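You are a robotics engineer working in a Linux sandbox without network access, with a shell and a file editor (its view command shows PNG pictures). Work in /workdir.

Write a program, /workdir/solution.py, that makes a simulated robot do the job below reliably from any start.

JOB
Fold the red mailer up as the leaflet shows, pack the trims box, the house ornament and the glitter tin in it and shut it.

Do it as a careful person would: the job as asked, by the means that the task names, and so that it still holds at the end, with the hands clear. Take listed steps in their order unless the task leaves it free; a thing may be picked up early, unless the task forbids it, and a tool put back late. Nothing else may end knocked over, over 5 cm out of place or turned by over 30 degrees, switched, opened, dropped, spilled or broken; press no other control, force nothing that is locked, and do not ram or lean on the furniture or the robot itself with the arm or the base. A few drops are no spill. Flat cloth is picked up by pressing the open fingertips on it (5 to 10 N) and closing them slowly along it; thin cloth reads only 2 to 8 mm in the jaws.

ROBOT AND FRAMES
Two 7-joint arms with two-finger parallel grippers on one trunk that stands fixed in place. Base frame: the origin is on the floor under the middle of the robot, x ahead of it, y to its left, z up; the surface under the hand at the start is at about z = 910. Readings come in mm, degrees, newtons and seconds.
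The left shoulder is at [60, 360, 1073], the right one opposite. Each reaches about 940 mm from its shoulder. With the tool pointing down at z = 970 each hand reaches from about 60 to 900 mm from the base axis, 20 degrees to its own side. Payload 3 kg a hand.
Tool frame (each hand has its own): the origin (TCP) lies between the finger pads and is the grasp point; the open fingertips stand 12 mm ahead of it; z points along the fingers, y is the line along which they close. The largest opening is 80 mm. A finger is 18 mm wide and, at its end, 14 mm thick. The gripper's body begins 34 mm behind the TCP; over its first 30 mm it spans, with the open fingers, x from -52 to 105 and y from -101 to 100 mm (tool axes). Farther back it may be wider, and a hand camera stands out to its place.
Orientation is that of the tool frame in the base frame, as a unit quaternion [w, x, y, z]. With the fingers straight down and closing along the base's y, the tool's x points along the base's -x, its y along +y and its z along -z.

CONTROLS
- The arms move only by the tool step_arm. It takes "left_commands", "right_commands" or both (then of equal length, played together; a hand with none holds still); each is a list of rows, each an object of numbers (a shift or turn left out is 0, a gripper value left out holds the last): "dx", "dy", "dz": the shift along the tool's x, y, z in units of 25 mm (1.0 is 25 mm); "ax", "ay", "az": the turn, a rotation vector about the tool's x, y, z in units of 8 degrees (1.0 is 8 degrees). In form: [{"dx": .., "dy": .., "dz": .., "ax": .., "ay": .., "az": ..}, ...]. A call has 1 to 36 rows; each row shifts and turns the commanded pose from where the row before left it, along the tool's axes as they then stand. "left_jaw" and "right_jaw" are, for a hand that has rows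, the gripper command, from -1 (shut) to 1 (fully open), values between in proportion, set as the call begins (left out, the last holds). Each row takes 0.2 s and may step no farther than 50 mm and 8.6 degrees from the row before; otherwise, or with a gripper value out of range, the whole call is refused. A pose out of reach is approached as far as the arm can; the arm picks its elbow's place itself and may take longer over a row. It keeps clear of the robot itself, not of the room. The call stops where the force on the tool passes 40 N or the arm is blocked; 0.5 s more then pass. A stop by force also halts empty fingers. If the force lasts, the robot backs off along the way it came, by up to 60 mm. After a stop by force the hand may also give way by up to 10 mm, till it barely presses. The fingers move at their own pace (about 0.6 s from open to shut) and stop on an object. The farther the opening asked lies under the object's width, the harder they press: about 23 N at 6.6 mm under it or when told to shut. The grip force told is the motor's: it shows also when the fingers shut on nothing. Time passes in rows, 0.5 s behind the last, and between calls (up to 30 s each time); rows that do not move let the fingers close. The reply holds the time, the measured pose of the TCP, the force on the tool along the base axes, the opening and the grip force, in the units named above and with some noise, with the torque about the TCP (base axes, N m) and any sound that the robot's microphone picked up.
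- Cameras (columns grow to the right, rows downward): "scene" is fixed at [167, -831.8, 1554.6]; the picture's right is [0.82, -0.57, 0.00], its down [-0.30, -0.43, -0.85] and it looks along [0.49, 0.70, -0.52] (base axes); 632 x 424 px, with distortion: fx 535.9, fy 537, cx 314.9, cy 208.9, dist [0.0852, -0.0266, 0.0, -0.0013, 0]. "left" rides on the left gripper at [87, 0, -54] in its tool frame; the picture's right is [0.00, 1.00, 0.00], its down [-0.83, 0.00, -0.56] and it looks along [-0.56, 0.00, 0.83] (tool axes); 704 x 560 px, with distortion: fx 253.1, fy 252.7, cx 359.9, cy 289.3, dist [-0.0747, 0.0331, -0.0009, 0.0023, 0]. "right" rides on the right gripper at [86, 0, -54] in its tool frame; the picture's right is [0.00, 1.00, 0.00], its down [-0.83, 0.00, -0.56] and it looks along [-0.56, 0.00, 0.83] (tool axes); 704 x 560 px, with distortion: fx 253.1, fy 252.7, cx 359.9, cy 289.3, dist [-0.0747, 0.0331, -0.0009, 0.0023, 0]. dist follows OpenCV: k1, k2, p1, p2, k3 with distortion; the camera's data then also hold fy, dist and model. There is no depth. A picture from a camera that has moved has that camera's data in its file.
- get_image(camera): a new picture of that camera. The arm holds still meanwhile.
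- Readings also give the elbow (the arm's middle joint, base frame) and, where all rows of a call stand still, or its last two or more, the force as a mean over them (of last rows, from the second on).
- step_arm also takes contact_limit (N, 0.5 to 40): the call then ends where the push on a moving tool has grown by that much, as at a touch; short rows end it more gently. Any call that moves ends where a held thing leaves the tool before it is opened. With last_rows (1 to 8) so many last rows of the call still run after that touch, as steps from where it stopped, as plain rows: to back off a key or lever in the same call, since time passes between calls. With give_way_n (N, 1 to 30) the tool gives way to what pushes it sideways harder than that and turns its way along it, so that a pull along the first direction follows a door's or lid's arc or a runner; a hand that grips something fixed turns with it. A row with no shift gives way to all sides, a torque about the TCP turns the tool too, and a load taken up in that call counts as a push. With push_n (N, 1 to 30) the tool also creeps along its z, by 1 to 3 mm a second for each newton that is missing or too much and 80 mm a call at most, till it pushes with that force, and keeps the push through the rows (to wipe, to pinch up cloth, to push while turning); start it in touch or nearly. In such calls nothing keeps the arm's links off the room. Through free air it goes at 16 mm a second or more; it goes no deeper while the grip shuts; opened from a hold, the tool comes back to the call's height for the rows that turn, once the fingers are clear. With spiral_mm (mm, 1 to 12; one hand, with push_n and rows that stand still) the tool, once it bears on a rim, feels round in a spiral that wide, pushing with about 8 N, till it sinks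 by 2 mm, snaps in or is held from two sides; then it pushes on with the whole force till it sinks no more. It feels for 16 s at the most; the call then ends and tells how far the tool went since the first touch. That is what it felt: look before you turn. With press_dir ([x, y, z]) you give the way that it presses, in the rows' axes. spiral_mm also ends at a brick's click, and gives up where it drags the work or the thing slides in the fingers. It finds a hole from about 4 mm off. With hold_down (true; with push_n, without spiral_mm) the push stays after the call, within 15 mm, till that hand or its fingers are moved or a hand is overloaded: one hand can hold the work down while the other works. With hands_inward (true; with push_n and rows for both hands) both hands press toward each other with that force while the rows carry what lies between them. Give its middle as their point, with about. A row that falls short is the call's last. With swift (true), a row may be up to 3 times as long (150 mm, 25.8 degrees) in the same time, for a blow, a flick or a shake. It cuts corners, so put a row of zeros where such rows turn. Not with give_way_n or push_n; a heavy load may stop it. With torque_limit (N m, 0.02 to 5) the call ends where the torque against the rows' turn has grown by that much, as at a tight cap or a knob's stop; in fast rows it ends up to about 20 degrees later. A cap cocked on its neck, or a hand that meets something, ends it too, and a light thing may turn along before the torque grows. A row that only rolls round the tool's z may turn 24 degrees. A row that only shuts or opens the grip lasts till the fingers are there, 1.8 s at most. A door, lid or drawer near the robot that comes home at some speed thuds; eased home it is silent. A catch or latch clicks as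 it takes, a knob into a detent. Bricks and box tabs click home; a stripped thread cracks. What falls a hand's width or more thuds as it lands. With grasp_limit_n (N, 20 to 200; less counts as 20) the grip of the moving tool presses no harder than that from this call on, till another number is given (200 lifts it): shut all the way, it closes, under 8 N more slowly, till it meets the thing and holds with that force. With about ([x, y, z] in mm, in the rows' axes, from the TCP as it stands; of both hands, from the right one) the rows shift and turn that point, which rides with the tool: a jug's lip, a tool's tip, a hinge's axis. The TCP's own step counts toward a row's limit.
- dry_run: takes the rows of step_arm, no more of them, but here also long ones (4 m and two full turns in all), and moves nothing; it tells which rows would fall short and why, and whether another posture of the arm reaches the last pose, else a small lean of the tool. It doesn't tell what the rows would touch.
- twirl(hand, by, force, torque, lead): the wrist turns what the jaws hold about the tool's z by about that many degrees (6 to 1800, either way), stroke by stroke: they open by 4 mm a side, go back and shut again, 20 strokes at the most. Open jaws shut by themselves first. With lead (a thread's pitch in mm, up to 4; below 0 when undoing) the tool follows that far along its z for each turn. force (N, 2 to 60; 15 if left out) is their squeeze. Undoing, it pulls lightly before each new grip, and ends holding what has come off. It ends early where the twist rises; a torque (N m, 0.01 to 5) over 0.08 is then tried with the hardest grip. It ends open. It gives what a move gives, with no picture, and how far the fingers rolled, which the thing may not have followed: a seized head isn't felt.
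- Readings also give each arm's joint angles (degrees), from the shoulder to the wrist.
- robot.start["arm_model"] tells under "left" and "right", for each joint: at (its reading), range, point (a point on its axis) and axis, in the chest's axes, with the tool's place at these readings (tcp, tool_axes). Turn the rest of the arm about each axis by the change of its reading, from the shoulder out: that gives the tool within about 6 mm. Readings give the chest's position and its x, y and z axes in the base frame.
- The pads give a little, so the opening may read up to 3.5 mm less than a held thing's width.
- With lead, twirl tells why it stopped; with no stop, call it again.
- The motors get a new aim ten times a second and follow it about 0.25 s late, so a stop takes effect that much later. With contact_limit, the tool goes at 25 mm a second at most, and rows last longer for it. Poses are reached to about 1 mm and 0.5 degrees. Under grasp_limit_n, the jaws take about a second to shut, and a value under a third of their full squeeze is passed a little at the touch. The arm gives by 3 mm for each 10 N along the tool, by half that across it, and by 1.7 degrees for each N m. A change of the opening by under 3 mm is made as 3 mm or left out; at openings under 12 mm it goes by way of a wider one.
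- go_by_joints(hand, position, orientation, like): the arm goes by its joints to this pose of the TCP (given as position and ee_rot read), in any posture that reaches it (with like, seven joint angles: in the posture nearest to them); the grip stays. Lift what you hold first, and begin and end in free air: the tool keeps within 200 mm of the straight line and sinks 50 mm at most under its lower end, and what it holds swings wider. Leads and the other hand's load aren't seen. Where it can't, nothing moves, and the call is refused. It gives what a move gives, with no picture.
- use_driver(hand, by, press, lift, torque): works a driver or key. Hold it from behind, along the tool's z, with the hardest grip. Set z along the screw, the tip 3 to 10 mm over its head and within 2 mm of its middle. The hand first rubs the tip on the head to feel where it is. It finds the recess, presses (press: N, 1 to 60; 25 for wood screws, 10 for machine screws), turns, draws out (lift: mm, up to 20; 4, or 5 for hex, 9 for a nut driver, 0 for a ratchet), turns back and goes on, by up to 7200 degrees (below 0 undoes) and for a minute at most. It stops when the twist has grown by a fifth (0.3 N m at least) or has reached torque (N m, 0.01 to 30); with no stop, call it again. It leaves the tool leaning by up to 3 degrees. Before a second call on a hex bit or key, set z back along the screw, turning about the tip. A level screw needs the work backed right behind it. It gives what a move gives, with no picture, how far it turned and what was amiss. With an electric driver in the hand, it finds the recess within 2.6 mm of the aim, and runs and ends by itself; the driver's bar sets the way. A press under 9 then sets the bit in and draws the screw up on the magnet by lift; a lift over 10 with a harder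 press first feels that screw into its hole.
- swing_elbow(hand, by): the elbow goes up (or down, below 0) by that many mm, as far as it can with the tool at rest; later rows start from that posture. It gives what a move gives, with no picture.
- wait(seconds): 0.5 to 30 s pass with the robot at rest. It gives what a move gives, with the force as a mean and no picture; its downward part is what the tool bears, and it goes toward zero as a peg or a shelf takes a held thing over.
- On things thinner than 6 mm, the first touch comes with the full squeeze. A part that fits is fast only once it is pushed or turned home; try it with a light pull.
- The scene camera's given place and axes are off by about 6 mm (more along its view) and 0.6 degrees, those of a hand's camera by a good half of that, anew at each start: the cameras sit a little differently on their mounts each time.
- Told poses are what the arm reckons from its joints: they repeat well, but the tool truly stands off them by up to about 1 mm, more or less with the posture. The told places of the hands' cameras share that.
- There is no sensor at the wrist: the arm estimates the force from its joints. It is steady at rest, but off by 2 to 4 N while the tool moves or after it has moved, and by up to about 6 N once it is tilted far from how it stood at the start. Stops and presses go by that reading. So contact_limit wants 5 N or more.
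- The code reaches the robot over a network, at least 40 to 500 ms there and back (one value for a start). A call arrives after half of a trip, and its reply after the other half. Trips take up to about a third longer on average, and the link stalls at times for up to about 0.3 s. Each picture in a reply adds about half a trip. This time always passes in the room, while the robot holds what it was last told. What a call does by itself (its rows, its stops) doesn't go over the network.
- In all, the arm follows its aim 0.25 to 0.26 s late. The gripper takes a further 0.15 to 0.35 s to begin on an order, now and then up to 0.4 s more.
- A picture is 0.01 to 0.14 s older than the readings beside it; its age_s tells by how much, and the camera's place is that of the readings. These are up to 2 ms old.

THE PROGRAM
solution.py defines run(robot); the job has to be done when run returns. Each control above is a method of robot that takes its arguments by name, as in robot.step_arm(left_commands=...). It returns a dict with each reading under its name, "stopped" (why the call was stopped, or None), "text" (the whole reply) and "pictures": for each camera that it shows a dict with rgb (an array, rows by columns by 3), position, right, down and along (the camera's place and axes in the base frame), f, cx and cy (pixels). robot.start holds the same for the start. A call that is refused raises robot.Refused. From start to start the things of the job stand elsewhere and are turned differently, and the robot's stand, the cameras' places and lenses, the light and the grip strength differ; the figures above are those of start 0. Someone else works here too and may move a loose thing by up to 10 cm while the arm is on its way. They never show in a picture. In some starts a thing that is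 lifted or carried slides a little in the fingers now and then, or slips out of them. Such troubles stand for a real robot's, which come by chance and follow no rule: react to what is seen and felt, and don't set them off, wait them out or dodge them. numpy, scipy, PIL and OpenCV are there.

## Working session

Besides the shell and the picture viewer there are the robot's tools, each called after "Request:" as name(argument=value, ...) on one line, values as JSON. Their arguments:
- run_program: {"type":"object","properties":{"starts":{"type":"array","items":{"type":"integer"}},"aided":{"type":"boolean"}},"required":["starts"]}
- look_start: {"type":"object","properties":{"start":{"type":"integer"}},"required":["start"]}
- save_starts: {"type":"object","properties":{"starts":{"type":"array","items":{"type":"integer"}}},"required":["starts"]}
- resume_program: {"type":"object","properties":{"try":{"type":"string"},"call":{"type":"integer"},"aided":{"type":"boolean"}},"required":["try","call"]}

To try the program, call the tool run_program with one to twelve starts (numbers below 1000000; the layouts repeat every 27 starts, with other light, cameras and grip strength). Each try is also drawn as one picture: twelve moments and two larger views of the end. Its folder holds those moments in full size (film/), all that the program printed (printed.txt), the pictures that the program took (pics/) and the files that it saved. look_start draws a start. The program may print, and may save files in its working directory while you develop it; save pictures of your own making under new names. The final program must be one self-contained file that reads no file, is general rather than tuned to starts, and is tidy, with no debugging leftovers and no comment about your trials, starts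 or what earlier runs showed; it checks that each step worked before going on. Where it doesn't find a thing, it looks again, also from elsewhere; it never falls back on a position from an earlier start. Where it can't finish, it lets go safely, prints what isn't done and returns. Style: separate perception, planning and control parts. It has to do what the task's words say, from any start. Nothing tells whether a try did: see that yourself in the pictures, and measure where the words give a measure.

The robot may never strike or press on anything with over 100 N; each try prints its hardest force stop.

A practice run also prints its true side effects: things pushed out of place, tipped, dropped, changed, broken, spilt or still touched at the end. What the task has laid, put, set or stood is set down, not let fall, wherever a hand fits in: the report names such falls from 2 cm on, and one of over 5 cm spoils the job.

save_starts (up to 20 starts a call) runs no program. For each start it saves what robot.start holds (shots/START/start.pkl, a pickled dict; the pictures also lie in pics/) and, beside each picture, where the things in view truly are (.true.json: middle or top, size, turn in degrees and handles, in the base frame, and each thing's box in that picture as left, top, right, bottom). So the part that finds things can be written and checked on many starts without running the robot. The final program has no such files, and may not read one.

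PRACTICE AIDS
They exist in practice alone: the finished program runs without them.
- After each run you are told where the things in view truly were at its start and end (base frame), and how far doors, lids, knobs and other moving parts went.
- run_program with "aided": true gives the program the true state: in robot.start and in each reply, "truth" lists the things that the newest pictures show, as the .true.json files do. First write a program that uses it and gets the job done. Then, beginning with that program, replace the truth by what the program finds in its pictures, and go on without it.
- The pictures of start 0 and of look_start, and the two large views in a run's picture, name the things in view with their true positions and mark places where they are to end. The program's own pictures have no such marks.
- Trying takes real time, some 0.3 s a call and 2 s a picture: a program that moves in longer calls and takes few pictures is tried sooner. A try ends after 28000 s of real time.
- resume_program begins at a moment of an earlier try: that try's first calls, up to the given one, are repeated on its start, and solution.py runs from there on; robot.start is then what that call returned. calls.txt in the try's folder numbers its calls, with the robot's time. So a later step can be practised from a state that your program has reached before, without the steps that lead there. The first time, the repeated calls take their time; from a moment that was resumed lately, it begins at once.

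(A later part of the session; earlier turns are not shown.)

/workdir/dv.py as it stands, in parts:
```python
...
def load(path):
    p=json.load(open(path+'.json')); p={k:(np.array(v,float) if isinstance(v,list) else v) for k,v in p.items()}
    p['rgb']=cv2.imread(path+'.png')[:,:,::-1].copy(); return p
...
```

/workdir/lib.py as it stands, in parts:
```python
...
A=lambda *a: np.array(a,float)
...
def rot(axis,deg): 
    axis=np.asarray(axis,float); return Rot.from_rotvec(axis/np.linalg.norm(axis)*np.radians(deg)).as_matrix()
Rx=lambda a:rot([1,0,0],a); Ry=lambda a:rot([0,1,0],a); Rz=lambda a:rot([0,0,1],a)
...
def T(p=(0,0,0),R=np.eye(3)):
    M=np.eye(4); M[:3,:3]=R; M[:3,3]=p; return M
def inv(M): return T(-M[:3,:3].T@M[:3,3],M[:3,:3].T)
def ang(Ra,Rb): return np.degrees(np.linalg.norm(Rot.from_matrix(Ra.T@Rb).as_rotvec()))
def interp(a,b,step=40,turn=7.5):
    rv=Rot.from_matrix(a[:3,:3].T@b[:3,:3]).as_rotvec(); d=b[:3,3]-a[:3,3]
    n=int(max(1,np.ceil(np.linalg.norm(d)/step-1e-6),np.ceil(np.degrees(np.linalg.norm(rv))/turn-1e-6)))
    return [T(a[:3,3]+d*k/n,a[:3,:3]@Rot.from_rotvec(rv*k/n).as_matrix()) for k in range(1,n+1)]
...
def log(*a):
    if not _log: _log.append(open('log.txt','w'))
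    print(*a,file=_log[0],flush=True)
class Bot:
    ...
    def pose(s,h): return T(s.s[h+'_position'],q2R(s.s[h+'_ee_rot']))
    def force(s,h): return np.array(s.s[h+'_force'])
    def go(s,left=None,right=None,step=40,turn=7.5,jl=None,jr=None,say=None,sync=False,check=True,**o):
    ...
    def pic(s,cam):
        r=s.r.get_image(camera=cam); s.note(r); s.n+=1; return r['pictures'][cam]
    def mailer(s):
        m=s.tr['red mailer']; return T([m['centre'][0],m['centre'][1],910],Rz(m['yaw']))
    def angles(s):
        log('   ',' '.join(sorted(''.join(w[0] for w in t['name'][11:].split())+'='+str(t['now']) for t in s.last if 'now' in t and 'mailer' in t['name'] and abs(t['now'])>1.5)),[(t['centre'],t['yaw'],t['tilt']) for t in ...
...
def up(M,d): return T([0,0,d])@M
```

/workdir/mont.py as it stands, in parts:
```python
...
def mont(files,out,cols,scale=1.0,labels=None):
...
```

```bash
cd /workdir && cat > geo.py <<'E'
"""dev only: blank model, hand model, arm kinematics"""
import numpy as np, pickle, cv2
from scipy.spatial import ConvexHull
from lib import *
def mir(P): return [(-u,v) for u,v in P]
def flip(P): return [(u,-v) for u,v in P]
EAR=[(94.9,56),(143,56),(143,104.5),(118,118.5),(94.9,120)]
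WING=[(86.7,125),(105,130),(122,141),(135,154),(144,168),(144,199),(120,213),(86.7,222)]
PAN={'base':(None,None,None,[(-98.3,-54.1),(98.3,-54.1),(98.3,54.1),(-98.3,54.1)]),
 'fw':('base',(0,-54.1),(-1,0),[(-94.9,-54.1),(94.9,-54.1),(94.9,-120.6),(-94.9,-120.6)]),
 'bw':('base',(0,54.1),(1,0),[(-94.9,54.1),(94.9,54.1),(94.9,122.1),(-94.9,122.1)]),
 'l':('bw',(0,122.1),(1,0),[(-86.7,122.1),(86.7,122.1),(86.7,226),(-86.7,226)]),
 'tf':('l',(0,226),(1,0),[(-82,226),(82,226),(82,270),(76,281),(65,287),(-65,287),(-76,281),(-82,270)])}
for s,n in ((1,'r'),(-1,'l')):
    f=(lambda P:P) if s>0 else mir
    PAN[n+'fe']=('fw',(s*94.9,0),(0,-s),f(flip(EAR))); PAN[n+'be']=('bw',(s*94.9,0),(0,-s),f(EAR))
    PAN[n+'lw']=('l',(s*86.7,0),(0,-s),f(WING))
    PAN[n+'ow']=('base',(s*98.3,0),(0,-s),f([(98.3,-54.3),(166.2,-54.3),(166.2,54.3),(98.3,54.3)]))
    PAN[n+'wt']=(n+'ow',(s*166.2,0),(0,-s),f([(166.2,-51),(173.1,-51),(173.1,51),(166.2,51)]))
    PAN[n+'iw']=(n+'wt',(s*173.1,0),(0,-s),f([(173.1,-50.5),(239,-47),(239,47),(173.1,50.5)]))
def frames(ang):
    F={'base':np.eye(4)}
    for n,(p,h,ax,_) in PAN.items():
        if p: 
            c=A(h[0],h[1],1.5); R=rot([ax[0],ax[1],0],ang.get(n,0)); F[n]=F[p]@T(c-R@c,R)
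    return F
def _samp(P,d=3.):
    P=np.array(P,float); o=[]
    for a,b in zip(P,np.roll(P,-1,0)):
        n=int(np.linalg.norm(b-a)/2)+1; o+=[a+(b-a)*k/n for k in range(n)]
    g=np.stack(np.meshgrid(np.arange(P[:,0].min(),P[:,0].max(),d),np.arange(P[:,1].min(),P[:,1].max(),d)),-1).reshape(-1,2)
    g=[x for x in g if cv2.pointPolygonTest(P.astype(np.float32),tuple(map(float,x)),False)>0]
    Q=np.array(o+g); return np.c_[Q,np.full(len(Q),1.5),np.ones(len(Q))].T
SAMP={n:_samp(v[3]) for n,v in PAN.items()}
def boxp(x,y,z): return [(a,b,c) for a in x for b in y for c in z]
def cyl(r,z,c=(0,0)): return [(c[0]+r*np.cos(a),c[1]+r*np.sin(a),k) for a in np.arange(0,6.28,.5236) for k in z]
def hull(P): 
    P=np.array(P,float); return P,np.unique(ConvexHull(P).equations.round(5),axis=0)
FIX={'body':hull(boxp((-32,32),(-101,101),(-45,-85))+boxp((-22,22),(-101,101),(-34,))+boxp((-32,32),(-70,70),(-100,))),
 'cam':hull([(x,y,z) for x,z in((97,-46),(106,-60),(77,-59),(85,-82),(30,-70),(30,-100)) for y in(-22,22)]),
 'l7':hull(cyl(46,(-100,-160))),'pilot':hull(boxp((-90,-30),(-25,25),(-110,-150)))}
from functools import lru_cache
@lru_cache(None)
def hand(w):
    H=dict(FIX)
    for s,n in((1,'f+'),(-1,'f-')):
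        H[n]=hull(boxp((-9,9),(s*w/2,s*(w/2+14)),(12,-8))); H[n+'b']=hull(boxp((-9,9),(s*w/2,s*(w/2+14)),(-8,))+boxp((-10.5,10.5),(s*(w/2+2),s*(w/2+26)),(-34,)))
    return H
def clear(M,w,ang,skip=(),table=True):
    """M: tool pose in mailer frame; returns {(part,panel):distance} for close pairs"""
    F=frames(ang); Mi=inv(M); out={}
    for n,S in SAMP.items():
        Q=(Mi@F[n]@S)
        for h,(P,E) in hand(w).items():
            d=(E@Q).max(0).min()-1.5
            if (h,n) not in skip and not (h[0]=='f' and ('f',n) in skip): out[(h,n)]=d
    if table:
        for h,(P,E) in hand(w).items():
            if ('f','table') in skip and h[0]=='f': continue
            out[(h,'table')]=(P@M[2,:3]).min()+M[2,3]
    return out
def worst(c,k=3,lim=15): return ' '.join(f'{a}/{b}:{d:.0f}' for (a,b),d in sorted(c.items(),key=lambda x:x[1])[:k] if d<lim)
def handhand(Ma,wa,Mb,wb):
    best=1e9
    for X,wx,Y,wy in((Ma,wa,Mb,wb),(Mb,wb,Ma,wa)):
        Q=inv(Y)@X@cloud(wx)
        for h,(P,E) in hand(wy).items(): best=min(best,(E@Q).max(0).min())
    return best
@lru_cache(None)
def cloud(w):
    o=[]
    for h,(P,E) in hand(w).items():
        for i in range(len(P)):
            for j in range(i):
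                for t in np.linspace(0,1,5): o.append(P[i]*t+P[j]*(1-t))
    o=np.unique(np.round(np.array(o)/3)*3,axis=0); return np.c_[o,np.ones(len(o))].T
_st=pickle.load(open('/workdir/shots/2/start.pkl','rb'))
class Arm:
    def __init__(s,h,st=_st):
        m=st['arm_model'][h]; s.h=h; s.q0=np.array(m['at']); s.rng=np.array(m['range']); c=np.array(st['chest position'])
        s.p=np.array(m['point'])+c; s.a=np.array(m['axis']); s.a/=np.linalg.norm(s.a,axis=1)[:,None]
        U,_,V=np.linalg.svd(np.array(m['tool_axes']).T); s.M=T(np.array(m['tcp'])+c,U@V)
        s.K=[np.array([[0,-a[2],a[1]],[a[2],0,-a[0]],[-a[1],a[0],0]]) for a in s.a]
    def fk(s,q):
        R=np.eye(3); t=np.zeros(3); P=[];Ax=[]
        for i,d in enumerate(np.radians(q-s.q0)):
            P.append(R@s.p[i]+t); Ax.append(R@s.a[i]); K=s.K[i]; r=np.eye(3)+np.sin(d)*K+(1-np.cos(d))*K@K
            t=t+R@(s.p[i]-r@s.p[i]); R=R@r
        return T(t,R)@s.M,np.array(P),np.array(Ax)
    def ik(s,M,q=None,pref=None,it=60):
        q=(s.q0 if q is None else q).copy(); mid=s.rng.mean(1) 
        for k in range(it):
            C,P,Ax=s.fk(q); e=np.r_[(M[:3,3]-C[:3,3])/300,Rot.from_matrix(M[:3,:3]@C[:3,:3].T).as_rotvec()]
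            n=np.linalg.norm(e)
            if n<1e-3 and k>it//3: break
            J=np.r_[np.cross(Ax,C[:3,3]-P).T/300,Ax.T]; Ji=J.T@np.linalg.inv(J@J.T+1e-3*np.eye(6))
            g=np.radians((np.clip(q,s.rng[:,0]+25,s.rng[:,1]-25)-q))*.5; g[2]+=-np.radians(q[2])*.05
            dq=Ji@(e*min(1,.4/n))+(np.eye(7)-Ji@J)@g*(k<it*.7)
            q=np.clip(q+np.degrees(dq),s.rng[:,0],s.rng[:,1])
        return q,n<5e-3
    def margin(s,q): return np.minimum(q-s.rng[:,0],s.rng[:,1]-q).min()
    def solve(s,M,q=None):
        best=None
        for q7 in ([None] if q is not None else [-150,-45,60]):
            q0=q if q is not None else np.r_[s.q0[:6],q7]
            x,ok=s.ik(M,q0)
            if ok and(best is None or s.margin(x)>s.margin(best)): best=x
        return best
ARM={h:Arm(h) for h in('left','right')}
def lean(psi,a=0,b=0):
    """hand pointing down, camera towards azimuth psi, then the hand's top leans a deg towards the camera side and b deg towards tool +y"""
    c,s=np.cos(np.radians(psi)),np.sin(np.radians(psi))
    return np.array([[c,s,0],[s,-c,0],[0,0,-1]])@Ry(-a)@Rx(b)
def at(p,R,pt=(0,0,12)): return T(np.array(p,float)-R@np.array(pt,float),R)
def draw(ang,hands,views=((0,90),(-90,0),(0,0),(-50,30)),out='view/a.png',s=1.0):
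    F=frames(ang); ims=[]
    for az,el in views:
        V=Rx(-(90-el))@Rz(-az); im=np.full((420,520,3),255,np.uint8)
        pr=lambda P:((np.array(P)-[0,30,70])@V.T)[:,:2]*[s,-s]+[260,210]
        for n,v in PAN.items():
            P=np.array([F[n]@[u,w,1.5,1] for u,w in v[3]])[:,:3]; cv2.polylines(im,[pr(P).astype(int)],True,(0,0,200),1)
        for M,w in hands:
            for h,(P,E) in hand(w).items(): cv2.polylines(im,[cv2.convexHull(pr(P@M[:3,:3].T+M[:3,3]).astype(np.int32))],True,(90,60,0),1)
        ims.append(im)
    from mont import mont; mont(ims,out,2)
if __name__=='__main__':
    for h in ARM: print(ARM[h].fk(np.array(_st[h+'_joint angles']))[0][:3,3],_st[h+'_position'])
    print(lean(180).round(2), lean(180,20).round(2), lean(180,0,20).round(2))
    print(ARM['right'].solve(at([620,-50,915],lean(270))))
    draw(dict(fw=80,bw=80,rfe=70,rbe=60,low=50,lwt=30,liw=30,rlw=40,tf=30),[(at([120,20,30],lean(0,30)),20)])
E
python3 geo.py
```

```text
[ 542.9  205.2 1233.3] [542.9, 205.7, 1233.5]
[ 517.5 -209.2 1235.1] [517.2, -209.8, 1235.5]
[[-1.  0.  0.]
 [ 0.  1.  0.]
 [ 0.  0. -1.]] [[-0.9  0.   0.3]
 [ 0.   1.  -0. ]
 [-0.3  0.  -0.9]] [[-1.   0.  -0. ]
 [ 0.   0.9 -0.3]
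 [ 0.  -0.3 -0.9]]
[ 20.2  25.4   9.5 106.   -5.4  49.1 -57.6]
```

View /workdir/view/a.png

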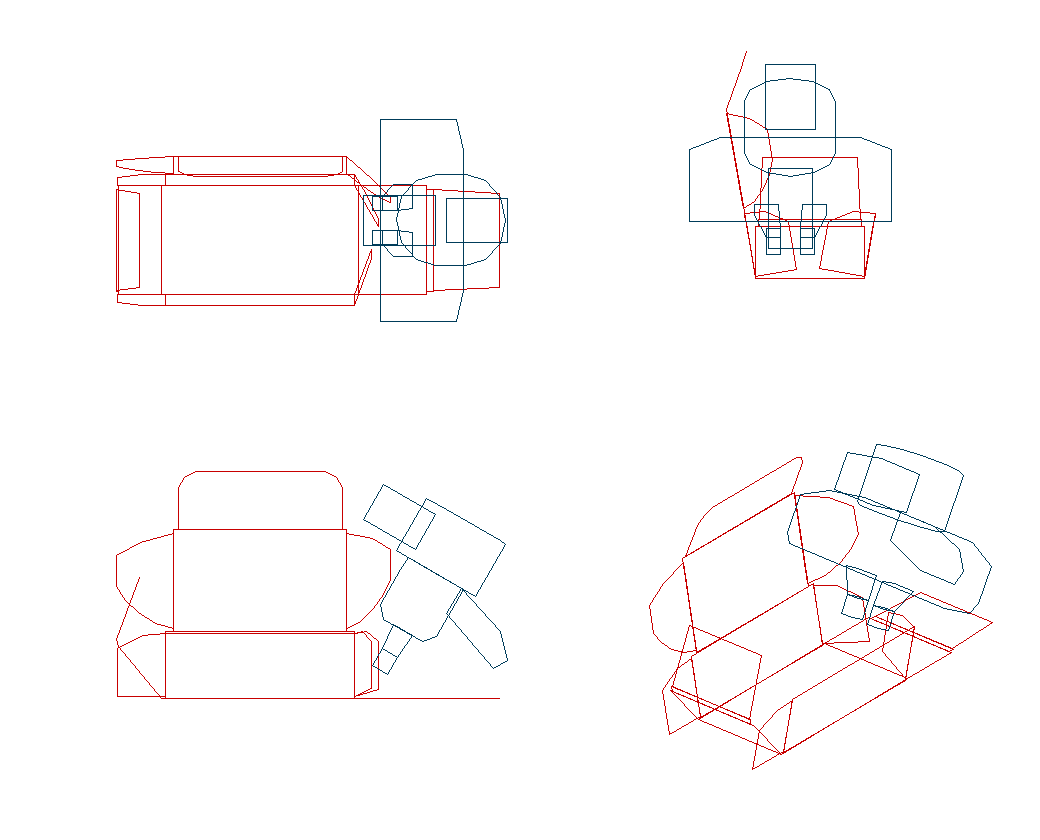

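```bash
cd /workdir && cat >> lib.py <<'E'
def lean(psi,a=0,b=0):
    c,s=np.cos(np.radians(psi)),np.sin(np.radians(psi))
    return np.array([[c,s,0],[s,-c,0],[0,0,-1]])@Ry(-a)@Rx(b)
def at(p,R,pt=(0,0,12)): return T(np.array(p,float)-R@np.array(pt,float),R)
def mv(M,d): return T(d)@M
def press(b,h,H,n=25,jaw=None):
    """hold down with hand h at pose H (just touching)"""
    b.go(**{h:[up(H,50),up(H,4)]},**({'j'+h[0]:jaw} if jaw is not None else {}))
    b.go(**{h:[b.cmd[h]]*8},push_n=n,press_dir=list(H[:3,:3].T@[0,0,-1]),hold_down=True,say='press',check=False)
def touch(b,h,H,d=A(0,0,-1),depth=5):
    """from pose H creep along d till touch; returns measured pose"""
    b.go(**{h:mv(H,d*depth*2)},step=1,contact_limit=5,say='touch',check=False)
    return b.pose(h)
E
cat > solution.py <<'E'
import sys; sys.path.insert(0,'/workdir')
from lib import *
def run(robot):
    b=Bot(robot); M=b.mailer(); M=T([630,126,910],Rz(-92))
    H=M@at([-190,0,3],lean(180,28),(9,0,12))
    R=lean(0,22,3); pt=(9,40,12)
    def P(th,r=66.5,dz=0): 
        a=np.radians(th); return M@at([-70,-54.1-r*np.cos(a),0.8+dz+66.5*np.sin(a)],R,pt)
    b.go(left=up(H,120),right=up(P(0,72),120),jl=60,say='above')
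    press(b,'left',H,28)
    b.go(right=up(P(0,72),4))
    C=touch(b,'right',b.cmd['right']); dz=C[2,3]-P(0,72)[2,3]+0.3; log('dz',dz)
    b.go(right=[P(0,72,dz)]*2,say='free')
    b.go(right=P(0,63.5,dz),step=1.5,say='in'); b.pic('right'); b.angles()
    for th in (2,4,6,8,11,14,18,24,32,45):
        b.go(right=P(th,63.5,dz),step=1.5,say=f'lift {th}',check=False); b.angles()
    b.pic('right')
E
cat > last.sh <<'E'
d=$(ls -d /workdir/runs/* | sort -V | tail -1); echo $d; tail -n ${2:-200} $d/log.txt | cut -c1-${1:-200}; tail -4 $d/printed.txt | cut -c1-300
E
```

```text
(no output)
```

Request:
run_program(starts=[2], aided=true)

```text
start 2: the program ran to its end; ended at 38 s after 24 calls; force stops 0; side effects: mailer left inner is still touched; picture: runs/019_start2/film.png
truly, at the start (base frame, mm): red mailer middle [630.0, 126.0, 911.0], turned -92.0 degrees; trims box middle [798.0, -95.0, 919.0], turned 25.0 degrees; red mailer inside top [634.0, 126.0, 913.0], turned -92.0 degrees; house ornament middle [500.0, -160.0, 919.0], turned -166.0 degrees; glitter tin middle [640.0, -185.0, 919.0], turned -36.0 degrees; red door gable middle [502.0, -350.0, 975.0], turned -135.0 degrees; window wall middle [442.0, -290.0, 949.0], turned -135.0 degrees; window wall middle [472.0, -320.0, 949.0], turned -135.0 degrees; snowy tree middle [565.0, -257.0, 957.0], turned -90.0 degrees; blue window gable middle [531.0, -380.0, 975.0], turned -135.0 degrees; red mailer left front ear middle [546.0, 248.0, 911.0], turned to -0.0 degrees (shut 90.0, open 0.0); red mailer front wall middle [542.0, 129.0, 911.0], turned to 0.0 degrees (shut 90.0, open 0.0); snowy tree middle [618.0, -310.0, 957.0], turned -90.0 degrees; red mailer left outer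 wall middle [633.0, 259.0, 911.0], turned to -0.0 degrees (shut 90.0, open 0.0); wall holder middle [487.0, -335.0, 919.0], turned -135.0 degrees; red mailer left wall top middle [634.0, 296.0, 911.0], turned to 0.0 degrees (shut 90.0, open 0.0)
truly, at the end (base frame, mm): red mailer middle [643.0, 127.0, 912.0], turned -89.0 degrees; trims box middle [798.0, -95.0, 919.0], turned 25.0 degrees; red mailer inside top [647.0, 127.0, 913.0], turned -89.0 degrees; house ornament middle [500.0, -160.0, 919.0], turned -166.0 degrees; glitter tin middle [640.0, -185.0, 919.0], turned -36.0 degrees; red mailer left wall top middle [639.0, 297.0, 911.0], turned to -1.0 degrees (shut 90.0, open 0.0); red mailer left inner wall middle [638.0, 333.0, 911.0], turned to 1.2 degrees (shut 90.0, open 0.0); red mailer left outer wall middle [640.0, 259.0, 912.0], turned to -0.0 degrees (shut 90.0, open 0.0); red mailer left front ear middle [554.0, 244.0, 915.0], turned to -0.0 degrees (shut 90.0, open 0.0); red mailer front wall middle [555.0, 125.0, 915.0], turned to 6.5 degrees (shut 90.0, open 0.0); red mailer left back ear middle [727.0, 248.0, 912.0], turned to 0.1 degrees (shut 90.0, open 0.0); dishwasher tablet middle [620.0, 460.0, 917.0], turned -66.0 degrees; red mailer back wall middle [731.0, 129.0, 912.0], turned to -0.1 degrees (shut 90.0, open 0.0); red mailer left lid wing middle [814.0, 243.0, 912.0], turned to 0.3 degrees (shut 90.0, open 0.0); red mailer right front ear middle [559.0, 6.0, 915.0], turned to -0.1 degrees (shut 90.0, open 0.0); dishwasher tablet middle [635.0, 520.0, 917.0], turned -78.0 degrees
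truly, parts that move: red mailer left front ear turns from 90 (shut) to 0 (open) degrees: -0 at the start, -0 to -0 on the way, -0 at the end; red mailer front wall turns from 90 (shut) to 0 (open) degrees: 0 at the start, 0 to 14.4 on the way, 6.5 at the end; red mailer left outer wall turns from 90 (shut) to 0 (open) degrees: -0 at the start, -4.4 to -0 on the way, -0 at the end; red mailer left wall top turns from 90 (shut) to 0 (open) degrees: 0 at the start, -1 to 5.1 on the way, -1 at the end; red mailer left inner wall turns from 90 (shut) to 0 (open) degrees: 0 at the start, 0 to 6.5 on the way, 1.2 at the end; red mailer left back ear turns from 90 (shut) to 0 (open) degrees: 0 at the start, 0 to 0.1 on the way, 0.1 at the end; red mailer left lid wing turns from 90 (shut) to 0 (open) degrees: 0 at the start, 0 to 0.3 on the way, 0.3 at the end; red mailer back wall turns from 90 (shut) to 0 (open) degrees: -0 at the start, -0.2 to -0 on the way, -0.1 at the end
```

```bash
cd /workdir && sh last.sh
```

```text
/workdir/runs/019_start2
#2 t=4.0 above l p[ 635.9  313.9 1047.5] e[-0.7  0.3 -0.3] 0.3 F[-1.2  0.1 -0.9] w60.0 r p[ 545.2  202.1 1047.1] e[-0.6  0.  -0.1] 0.1 F[0.4 1.3 0.7] w80.0 
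#5 t=8.8 press l p[635.9 314.1 927.8] e[-0.7  0.5 -4. ] 0.1 F[-8.7 -2.1 27.7] w60.0 
#8 t=14.2 touch r p[545.7 202.  927.2] e[-0.1 -0.1  6. ] 0.1 F[-0.4  2.3  2. ] w80.0 STOP stopped in row 8 (right hand): the force on the tool changed by as much as was asked; the commanded pose now l
dz 0.27658033777020136
#10 t=16.0 free r p[545.7 202.1 927.3] e[-0.1  0.  -0.2] 0.0 F[-0.1  1.1  0.7] w80.0 
#12 t=18.6 in r p[551.3 201.9 927.2] e[-3.   0.1 -0.3] 0.5 F[-6.2 -0.4  0.6] w80.0 
     [([631.0, 127.0, 912.0], -91.0, 0)]
#14 t=20.6 lift 2 r p[551.8 201.8 928.9] e[-2.6  0.  -0.9] 0.5 F[-6.1 -1.2  0.3] w80.0 
     [([632.0, 127.0, 912.0], -91.0, 0)]
#15 t=22.0 lift 4 r p[551.8 201.8 930.8] e[-2.7  0.  -1.3] 0.2 F[-5.   1.5  0.5] w80.0 
    fw=2.5 [([632.0, 127.0, 912.0], -91.0, 0)]
#16 t=23.3 lift 6 r p[552.2 201.7 932.7] e[-2.5 -0.  -1.8] 0.2 F[-5.   1.3  0.9] w80.0 
    fw=3.5 low=-1.8 [([632.0, 127.0, 913.0], -91.0, 0)]
#17 t=24.7 lift 8 r p[552.4 201.8 935.3] e[-2.5  0.1 -1.5] 0.2 F[-5.3  1.3 -0.1] w80.0 
    fw=4.6 liw=1.6 low=-2.8 [([633.0, 127.0, 914.0], -91.0, 0)]
#18 t=26.3 lift 11 r p[552.7 201.6 939.3] e[-2.8 -0.1 -0.9] 0.2 F[-5.2  2.3 -0.2] w80.0 
    fw=5.8 liw=2.4 low=-4.1 lwt=1.8 [([633.0, 127.0, 917.0], -91.0, 0)]
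#19 t=27.9 lift 14 r p[552.8 202.  941.9] e[-3.4  0.3 -1.7] 0.5 F[-6.5  1.7 -0.3] w80.0 
    fw=5.9 liw=3.2 low=-4.1 lwt=2.6 [([633.0, 127.0, 921.0], -91.0, 2)]
#20 t=29.6 lift 18 r p[553.6 202.2 946.4] e[-3.8  0.5 -1.6] 0.3 F[-6.2  2.2 -0.6] w80.0 
    fw=7.8 liw=4.1 low=-4.2 lwt=3.1 [([634.0, 127.0, 925.0], -91.0, 3)]
#21 t=31.6 lift 24 r p[555.3 202.5 952.8] e[-4.5  0.9 -1.7] 0.5 F[-8.3  2.9 -0.5] w80.0 
    fw=10.5 liw=5.1 low=-4.3 lwt=4.0 [([635.0, 128.0, 931.0], -91.0, 5)]
#22 t=33.9 lift 32 r p[559.  202.3 961.2] e[-5.   0.9 -1.5] 0.5 F[-9.2  2.7 -1.1] w80.0 
    fw=14.4 liw=6.5 low=-4.4 lwt=5.1 [([639.0, 129.0, 938.0], -90.0, 7)]
#23 t=36.9 lift 45 r p[573.4 200.4 974.1] e[ 0.5 -0.7 -0.4] 0.0 F[0.1 0.1 0.6] w80.0 
    fw=6.5 [([643.0, 127.0, 912.0], -89.0, 0)]
```

```bash
cd /workdir && cat > seq.py <<'E'
from lib import *
def arc(th,L,ov,push):
    """(out, up) of the pad's lower edge relative to the hinge for a panel of length L at angle th"""
    a=np.radians(th)
    if th<=90: return L*np.cos(a)+1.5*np.sin(a)-push, 1.5+L*np.sin(a)-1.5*np.cos(a)-ov
    return (L-ov)*np.cos(a)+1.5*np.sin(a), 1.5+(L-ov)*np.sin(a)-1.5*np.cos(a)
def front(th,ov,push,u=70):
    o,z=arc(th,66.5,ov,push); return at([u,-54.1-o,z],lean(0,20,3),(9,40,12))
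def back(th,ov,push,u=105):
    o,z=arc(th,164,ov,push); return at([u,54.1+o,z],lean(0,20,-3),(9,-40,12))
HF=at([-55,25,3],lean(-90,-15),(-9,0,12))
HB=at([-50,0,3],lean(-90,-8),(-9,0,12))
HS=at([-185,0,3],lean(180,25),(9,0,12))
E
cat > t1.py <<'E'
from geo import *; from seq import *
M=T([610,120,910],Rz(-90))
q=None
for th in (0,20,50,90,120,145):
    P=front(th,0 if th==0 else 8,0); q=ARM['right'].solve(M@P,q)
    print('F',th,worst(clear(P,80,dict(fw=th),skip=[('f','fw')])),'|H',worst(clear(HF,80,dict(fw=th),skip=[('f','base'),('f','table'),('f','low')])),'|hh %.0f'%handhand(P,80,HF,80),q)
print(ARM['left'].solve(M@HF),ARM['left'].solve(M@HB),ARM['left'].solve(M@HS))
q=None
for th in (0,20,50,90,120,142):
    P=back(th,0 if th==0 else 10,0); q=ARM['right'].solve(M@P,q); H=HB if th<60 else HS; a=dict(fw=83,bw=th)
    print('B',th,worst(clear(P,80,a,skip=[('f','rlw')])),'|H',worst(clear(H,80,a,skip=[('f','base'),('f','table'),('f','low'),('f','liw')])),'|hh %.0f'%handhand(P,80,H,80),q)
E
python3 t1.py
```

```text
F 0 f+/table:-1 f-/base:1 f-/table:4 |H  |hh 7 [ 30.3  19.   10.4 121.1  22.5  26.7 -68.8]
F 20 f-/base:12 f+/table:14 |H  |hh 6 [ 33.8  17.6   6.4 120.2  23.8  29.1 -69.4]
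F 50  |H  |hh 9 [ 35.3  16.9   3.3 116.1  23.   34.1 -68.9]
F 90  |H  |hh 7 [ 34.5  20.8   1.3 107.5  22.1  39.5 -69.5]
F 120  |H  |hh 6 [ 33.6  25.3   0.5 101.5  22.2  41.4 -70.7]
F 145  |H f+b/fw:13 f-b/fw:13 f+b/lfe:14 |hh 5 [ 32.9  29.2   0.3  97.7  22.6  41.5 -71.8]
[ 14.4  25.8   2.7 102.4   3.5  66.2  15.2] [ 15.1  18.6   3.8 114.7   1.7  54.3  17.7] [  12.3   13.5  -12.1  124.6   38.3   48.9 -116.9]
B 0 f-/table:-1 f-/l:3 f+/rbe:3 |H cam/fw:13 |hh 43 [ 19.7  65.2   9.   39.7  12.1  70.6 -70.9]
B 20 f-/l:1 f-/tf:7 f-b/tf:9 |H cam/fw:13 |hh 40 [ 21.1  58.4   5.5  44.9  15.6  72.1 -71. ]
B 50 f-/l:1 body/tf:7 f-/tf:8 |H cam/fw:13 |hh 42 [ 22.9  40.9   3.4  65.1  18.3  69.  -71. ]
B 90 f-/l:-0 body/tf:4 f-b/l:8 |H f+/lwt:5 f-/lwt:5 |hh 182 [ 27.2  19.2   2.6  93.8  20.6  61.2 -70.1]
B 120 f-/l:2 body/tf:9 f-/tf:9 |H f+/lwt:5 f-/lwt:5 |hh 166 [ 31.3   8.6   2.4 111.9  22.6  53.  -69.5]
B 142 f-/l:4 f-/tf:13 |H f+/lwt:5 f-/lwt:5 |hh 158 [ 34.5   5.1   2.3 122.4  25.   45.5 -70.3]
```

```bash
cd /workdir && sed -i 's/u=70):/u=80):/; s/lean(0,20,3)/lean(0,25,3)/; s/lean(0,20,-3)/lean(0,27,-3)/; s/HF=at(\[-55/HF=at([-58/' seq.py && cat >> lib.py <<'E'
def unpress(b,h,d=12):
    b.cmd[h]=b.pose(h); b.go(**{h:up(b.cmd[h],d)},step=6,check=False)
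E
cat > solution.py <<'E'
import sys; sys.path.insert(0,'/workdir')
from seq import *
def run(robot):
    b=Bot(robot); M=T([630,126,910],Rz(-92))
    F=lambda *a:M@front(*a)
    b.go(left=up(M@HF,120),right=up(F(0,-.8,-5),120),say='above')
    press(b,'left',M@HF,28)
    b.go(right=up(F(0,-.8,-5),4))
    C=touch(b,'right',b.cmd['right']); dz=C[2,3]-F(0,-.8,-5)[2,3]+0.3; log('dz',dz)
    F=lambda *a:up(M@front(*a),dz)
    b.go(right=[F(0,-.8,-5)]*2)
    b.go(right=F(0,-.8,3),step=1.5,say='in'); b.pic('right')
    b.go(right=[F(t,-.8,3) for t in np.arange(1,14)],say='bite1'); b.angles()
    b.go(right=[F(13,-.8,-6),F(0,-.8,-5)],step=3,say='back'); b.angles()
    b.go(right=F(6,6,3),step=1.5,say='in')
    b.go(right=[F(t,6,3) for t in np.arange(7,20,1.5)],say='bite2'); b.angles()
    b.go(right=[F(t,6,np.interp(t,[20,45],[3,0])) for t in np.arange(20,61,2.5)],say='60'); b.angles()
    b.go(right=[F(t,np.interp(t,[60,90],[6,10]),0) for t in np.arange(60,136,5)],say='135'); b.angles()
    for t in (140,143,146): b.go(right=[F(t,10,0)]*3,say=str(t)); b.angles()
    b.go(right=[F(t,10,-3) for t in np.arange(140,64,-5)],say='back'); b.angles()
    b.go(right=up(b.cmd['right'],100))
    unpress(b,'left'); 
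    B=lambda *a:M@back(*a)
    b.go(right=[up(b.cmd['right'],10),up(B(0,-.8,-5),120)],say='above')
    b.go(left=up(M@HB,10)); b.go(left=up(M@HB,4)); b.go(left=[b.cmd['left']]*8,push_n=25,press_dir=list((M@HB)[:3,:3].T@[0,0,-1]),hold_down=True,say='press',check=False)
    b.pic('right'); b.angles(); M=b.mailer()
    b.go(right=up(B(0,-.8,-5),4))
    C=touch(b,'right',b.cmd['right']); dz=C[2,3]-B(0,-.8,-5)[2,3]+0.3; log('dz',dz)
    B=lambda *a:up(M@back(*a),dz)
    b.go(right=[B(0,-.8,-5)]*2)
    b.go(right=B(0,-.8,2),step=1.5,say='in'); b.pic('right')
    b.go(right=[B(t,-.8,2) for t in np.arange(.5,10,.5)],say='bite1'); b.angles()
    b.go(right=[B(9,-.8,-6),B(0,-.8,-5)],step=3,say='back'); b.angles()
    b.go(right=B(3,8,2),step=1.5,say='in')
    b.go(right=[B(t,8,2) for t in np.arange(4,20,1)],say='bite2'); b.angles()
    b.go(right=[B(t,8,np.interp(t,[20,45],[2,0])) for t in np.arange(20,51,2.5)],say='50'); b.angles()
E
```

```text
(no output)
```

Request:
run_program(starts=[2], aided=true)

```text
start 2: the program crashed; ended at 53 s after 34 calls; force stops 0; side effects: mailer is still touched; mailer left side is still touched; picture: runs/020_start2/film.png
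truly, at the start (base frame, mm): red mailer middle [630.0, 126.0, 911.0], turned -92.0 degrees; trims box middle [798.0, -95.0, 919.0], turned 25.0 degrees; red mailer inside top [634.0, 126.0, 913.0], turned -92.0 degrees; house ornament middle [500.0, -160.0, 919.0], turned -166.0 degrees; glitter tin middle [640.0, -185.0, 919.0], turned -36.0 degrees; red door gable middle [502.0, -350.0, 975.0], turned -135.0 degrees; window wall middle [442.0, -290.0, 949.0], turned -135.0 degrees; window wall middle [472.0, -320.0, 949.0], turned -135.0 degrees; snowy tree middle [565.0, -257.0, 957.0], turned -90.0 degrees; blue window gable middle [531.0, -380.0, 975.0], turned -135.0 degrees; red mailer left front ear middle [546.0, 248.0, 911.0], turned to -0.0 degrees (shut 90.0, open 0.0); red mailer front wall middle [542.0, 129.0, 911.0], turned to 0.0 degrees (shut 90.0, open 0.0); snowy tree middle [618.0, -310.0, 957.0], turned -90.0 degrees; red mailer left outer wall middle [633.0, 259.0, 911.0], turned to -0.0 degrees (shut 90.0, open 0.0); wall holder middle [487.0, -335.0, 919.0], turned -135.0 degrees; red mailer left wall top middle [634.0, 296.0, 911.0], turned to 0.0 degrees (shut 90.0, open 0.0)
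truly, at the end (base frame, mm): red mailer middle [633.0, 126.0, 911.0], turned -91.0 degrees; trims box middle [798.0, -95.0, 919.0], turned 25.0 degrees; red mailer inside top [637.0, 126.0, 913.0], turned -91.0 degrees; house ornament middle [500.0, -160.0, 919.0], turned -166.0 degrees; glitter tin middle [640.0, -185.0, 919.0], turned -36.0 degrees; red mailer left outer wall middle [635.0, 258.0, 911.0], turned to 0.0 degrees (shut 90.0, open 0.0); red mailer right front ear middle [544.0, 9.0, 912.0], turned to -0.0 degrees (shut 90.0, open 0.0); red mailer back wall middle [721.0, 124.0, 911.0], turned to 0.0 degrees (shut 90.0, open 0.0); red mailer left back ear middle [721.0, 243.0, 912.0], turned to 0.0 degrees (shut 90.0, open 0.0); red mailer right outer wall middle [630.0, -7.0, 912.0], turned to 0.0 degrees (shut 90.0, open 0.0); red mailer front wall middle [545.0, 128.0, 912.0], turned to 1.2 degrees (shut 90.0, open 0.0); red mailer left wall top middle [636.0, 296.0, 912.0], turned to -0.0 degrees (shut 90.0, open 0.0); red mailer left front ear middle [548.0, 246.0, 912.0], turned to 0.0 degrees (shut 90.0, open 0.0); red mailer right wall top middle [629.0, -44.0, 912.0], turned to -0.0 degrees (shut 90.0, open 0.0); red mailer left inner wall middle [637.0, 332.0, 912.0], turned to -0.0 degrees (shut 90.0, open 0.0); red mailer right inner wall middle [628.0, -81.0, 912.0], turned to -0.0 degrees (shut 90.0, open 0.0)
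truly, parts that move: red mailer left front ear turns from 90 (shut) to 0 (open) degrees: -0 at the start, -0 to -0 on the way, 0 at the end; red mailer front wall turns from 90 (shut) to 0 (open) degrees: 0 at the start, 0 to 1.2 on the way, 1.2 at the end; red mailer left outer wall turns from 90 (shut) to 0 (open) degrees: -0 at the start, -0 to -0 on the way, 0 at the end; red mailer left wall top turns from 90 (shut) to 0 (open) degrees: 0 at the start, 0 to 0 on the way, -0 at the end; red mailer right front ear turns from 90 (shut) to 0 (open) degrees: -0 at the start, -0 to -0 on the way, -0 at the end; red mailer back wall turns from 90 (shut) to 0 (open) degrees: -0 at the start, -0 to -0 on the way, 0 at the end; red mailer left back ear turns from 90 (shut) to 0 (open) degrees: 0 at the start, 0 to 0 on the way, 0 at the end; red mailer right outer wall turns from 90 (shut) to 0 (open) degrees: -0 at the start, -0 to -0 on the way, 0 at the end
Traceback (most recent call last):
  File "solution.py", line 21, in run
    b.go(right=up(b.cmd['right'],100))
    ~~~~^^^^^^^^^^^^^^^^^^^^^^^^^^^^^^
  File "/workdir/lib.py", line 49, in go
    if d['text']!='every row is in reach': raise RuntimeError('reach')
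                                           ^^^^^^^^^^^^^^^^^^^^^^^^^^^
RuntimeError: reach
```

```bash
cd /workdir && sh last.sh
```

```text
/workdir/runs/020_start2
#2 t=3.8 above l p[ 651.2  183.3 1046.5] e[-0.2  0.  -0.4] 0.1 F[-0.9  1.7 -1.1] w80.0 r p[ 540.5   51.6 1047.5] e[-0.6  0.3  0.1] 0.4 F[0.4 0.6 0.8] w80.0 
#5 t=8.5 press l p[651.8 183.2 927.1] e[ 0.4 -0.1 -3.8] 0.3 F[-12.    3.3  26.7] w80.0 
#8 t=13.2 touch r p[540.9  51.2 927.3] e[-0.2 -0.1  5.9] 0.2 F[1.3 1.4 1.8] w79.8 STOP stopped in row 8 (right hand): the force on the tool changed by as much as was asked; the commanded pose now l
dz 0.23834757237982557
#12 t=18.4 in r p[546.8  51.5 927. ] e[-2.2  0.5 -0.6] 0.6 F[-8.5  0.2  4.7] w80.0 
#15 t=23.2 bite1 r p[551.2  51.2 940.9] e[ 0.8  0.3 -1.7] 0.1 F[0.5 1.1 1.3] w80.0 
     [([632.0, 126.0, 911.0], -91.0, 0)]
#17 t=26.5 back r p[541.5  51.5 927.5] e[ 0.4  0.2 -0.1] 0.2 F[-1.8  0.9  4.9] w80.0 
     [([632.0, 126.0, 911.0], -91.0, 0)]
#19 t=29.1 in r p[548.6  51.6 927.1] e[-0.7  0.6 -0.7] 0.3 F[-4.3  2.5  4.4] w80.0 
#21 t=32.3 bite2 r p[553.2  51.2 941. ] e[ 1.   0.3 -1.5] 0.1 F[-0.6  1.6  0.8] w80.0 
     [([632.0, 126.0, 911.0], -91.0, 0)]
#23 t=37.0 60 r p[578.7  50.3 978.5] e[ 0.7  0.3 -0.6] 0.1 F[-0.8 -0.3  1.4] w80.0 
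     [([632.0, 126.0, 911.0], -91.0, 0)]
#25 t=41.7 135 r p[651.7  46.8 968.9] e[ 0.3 -0.6 -0.4] 0.1 F[-0.7  0.7  0.3] w80.0 
     [([632.0, 126.0, 911.0], -91.0, 0)]
#27 t=43.7 140 r p[655.4  47.3 964.7] e[ 0.6  0.  -1.1] 0.1 F[-1.1  0.8  0.4] w80.0 
     [([632.0, 126.0, 911.0], -91.0, 0)]
#29 t=45.7 143 r p[657.8  46.5 962.8] e[ 1.1 -0.7 -0.7] 0.1 F[-1.2  1.2  0.4] w80.0 
     [([632.0, 126.0, 911.0], -91.0, 0)]
#31 t=47.7 146 r p[659.6  46.3 960.4] e[ 1.1 -0.9 -0.7] 0.2 F[-1.2  1.9  0.5] w80.0 
     [([632.0, 126.0, 911.0], -91.0, 0)]
#33 t=52.2 back r p[580.8  50.  977. ] e[ 0.7  0.1 -0.9] 0.2 F[-0.3  1.  -0.1] w80.0 
     [([633.0, 126.0, 911.0], -91.0, 0)]
DRY None right hand would fall short: row 3 (row 3: the arm would meet the other arm; short by 25.0 mm and 0.0 degrees; no clear posture reaches the last pose from here; it does with the tool turned b
  File "/workdir/lib.py", line 49, in go
    if d['text']!='every row is in reach': raise RuntimeError('reach')
                                           ^^^^^^^^^^^^^^^^^^^^^^^^^^^
RuntimeError: reach
```

```bash
cd /workdir && cat > solution.py <<'E'
import sys; sys.path.insert(0,'/workdir')
from seq import *
def run(robot):
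    b=Bot(robot); M=T([630,126,910],Rz(-92))
    H=M@at([-60,0,3],lean(180,32),(9,0,12))
    b.go(left=up(H,120),right=M@at([60,-125,100],lean(0,10,3),(9,40,12)),say='above')
    press(b,'left',H,30)
    b.go(left=mv(b.cmd['left'],[-2,0,0]),push_n=30,press_dir=list(H[:3,:3].T@[0,0,-1]),hold_down=True,say='null',check=False)
    for a,bb,push in ((25,3,3),(25,3,6),(12,3,3),(3,3,3),(3,3,6)):
        R=lean(0,a,bb); pt=(9,40,12)
        b.go(right=M@at([50,-126,6],R,pt)); b.pic('right')
        C=touch(b,'right',b.cmd['right']); z0=(inv(M)@C@[9,40,12,1])[2]
        C=M@at([50,-126,z0+.5],R,pt); b.go(right=[C]*2,check=False)
        b.go(right=mv(C,M[:3,1]*14),step=1,contact_limit=5,check=False); v0=(inv(M)@b.pose('right')@[9,40,12,1])[1]
        log('a,b,push',a,bb,push,'z0 %.1f v0 %.1f'%(z0,v0),b.force('right'))
        for h in (0,1,2,3,4,5.5):
            b.go(right=[M@at([50,v0+push,z0+.5+h],R,pt)]*2,step=1,check=False)
            p=inv(M)@b.pose('right')@[9,40,12,1]
            log('  h',h,p[1:3],b.force('right'),b.tr['red mailer front wall']['now'],b.tr['red mailer']['centre'],b.tr['red mailer']['yaw'])
        b.go(right=M@at([50,-128,8],R,pt),check=False); log('  rest',b.tr['red mailer front wall']['now'])
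E
```

```text
(no output)
```

Request:
run_program(starts=[2], aided=true)

```text
start 2: the program ran to its end; ended at 107 s after 71 calls; force stops 0; side effects: mailer is still touched; picture: runs/021_start2/film.png
truly, at the start (base frame, mm): red mailer middle [630.0, 126.0, 911.0], turned -92.0 degrees; trims box middle [798.0, -95.0, 919.0], turned 25.0 degrees; red mailer inside top [634.0, 126.0, 913.0], turned -92.0 degrees; house ornament middle [500.0, -160.0, 919.0], turned -166.0 degrees; glitter tin middle [640.0, -185.0, 919.0], turned -36.0 degrees; red door gable middle [502.0, -350.0, 975.0], turned -135.0 degrees; window wall middle [442.0, -290.0, 949.0], turned -135.0 degrees; window wall middle [472.0, -320.0, 949.0], turned -135.0 degrees; snowy tree middle [565.0, -257.0, 957.0], turned -90.0 degrees; blue window gable middle [531.0, -380.0, 975.0], turned -135.0 degrees; red mailer left front ear middle [546.0, 248.0, 911.0], turned to -0.0 degrees (shut 90.0, open 0.0); red mailer front wall middle [542.0, 129.0, 911.0], turned to 0.0 degrees (shut 90.0, open 0.0); snowy tree middle [618.0, -310.0, 957.0], turned -90.0 degrees; red mailer left outer wall middle [633.0, 259.0, 911.0], turned to -0.0 degrees (shut 90.0, open 0.0); wall holder middle [487.0, -335.0, 919.0], turned -135.0 degrees; red mailer left wall top middle [634.0, 296.0, 911.0], turned to 0.0 degrees (shut 90.0, open 0.0)
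truly, at the end (base frame, mm): red mailer middle [631.0, 127.0, 911.0], turned -91.0 degrees; trims box middle [798.0, -95.0, 919.0], turned 25.0 degrees; red mailer inside top [635.0, 127.0, 913.0], turned -91.0 degrees; house ornament middle [500.0, -160.0, 919.0], turned -166.0 degrees; glitter tin middle [640.0, -185.0, 919.0], turned -36.0 degrees; red mailer front wall middle [544.0, 129.0, 912.0], turned to 0.7 degrees (shut 90.0, open 0.0); red mailer left outer wall middle [634.0, 260.0, 912.0], turned to 0.0 degrees (shut 90.0, open 0.0); red mailer right front ear middle [543.0, 10.0, 912.0], turned to 0.0 degrees (shut 90.0, open 0.0); red mailer back wall middle [720.0, 126.0, 911.0], turned to 0.0 degrees (shut 90.0, open 0.0); red mailer left back ear middle [720.0, 245.0, 912.0], turned to 0.0 degrees (shut 90.0, open 0.0); red mailer left front ear middle [547.0, 248.0, 912.0], turned to 0.0 degrees (shut 90.0, open 0.0); red mailer left wall top middle [634.0, 297.0, 912.0], turned to -0.0 degrees (shut 90.0, open 0.0); red mailer right outer wall middle [629.0, -5.0, 912.0], turned to 0.1 degrees (shut 90.0, open 0.0); red mailer left inner wall middle [635.0, 334.0, 912.0], turned to -0.0 degrees (shut 90.0, open 0.0); red mailer right wall top middle [629.0, -43.0, 912.0], turned to -0.0 degrees (shut 90.0, open 0.0); red mailer left lid wing middle [808.0, 236.0, 911.0], turned to 0.0 degrees (shut 90.0, open 0.0)
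truly, parts that move: red mailer left front ear turns from 90 (shut) to 0 (open) degrees: -0 at the start, -0 to -0 on the way, 0 at the end; red mailer front wall turns from 90 (shut) to 0 (open) degrees: 0 at the start, 0 to 4.6 on the way, 0.7 at the end; red mailer left outer wall turns from 90 (shut) to 0 (open) degrees: -0 at the start, -0 to -0 on the way, 0 at the end; red mailer left wall top turns from 90 (shut) to 0 (open) degrees: 0 at the start, 0 to 0 on the way, -0 at the end; red mailer right front ear turns from 90 (shut) to 0 (open) degrees: -0 at the start, -0 to -0 on the way, 0 at the end; red mailer right outer wall turns from 90 (shut) to 0 (open) degrees: -0 at the start, -0 to 0.1 on the way, 0.1 at the end; red mailer back wall turns from 90 (shut) to 0 (open) degrees: -0 at the start, -0 to -0 on the way, 0 at the end; red mailer left back ear turns from 90 (shut) to 0 (open) degrees: 0 at the start, 0 to 0 on the way, 0 at the end
```

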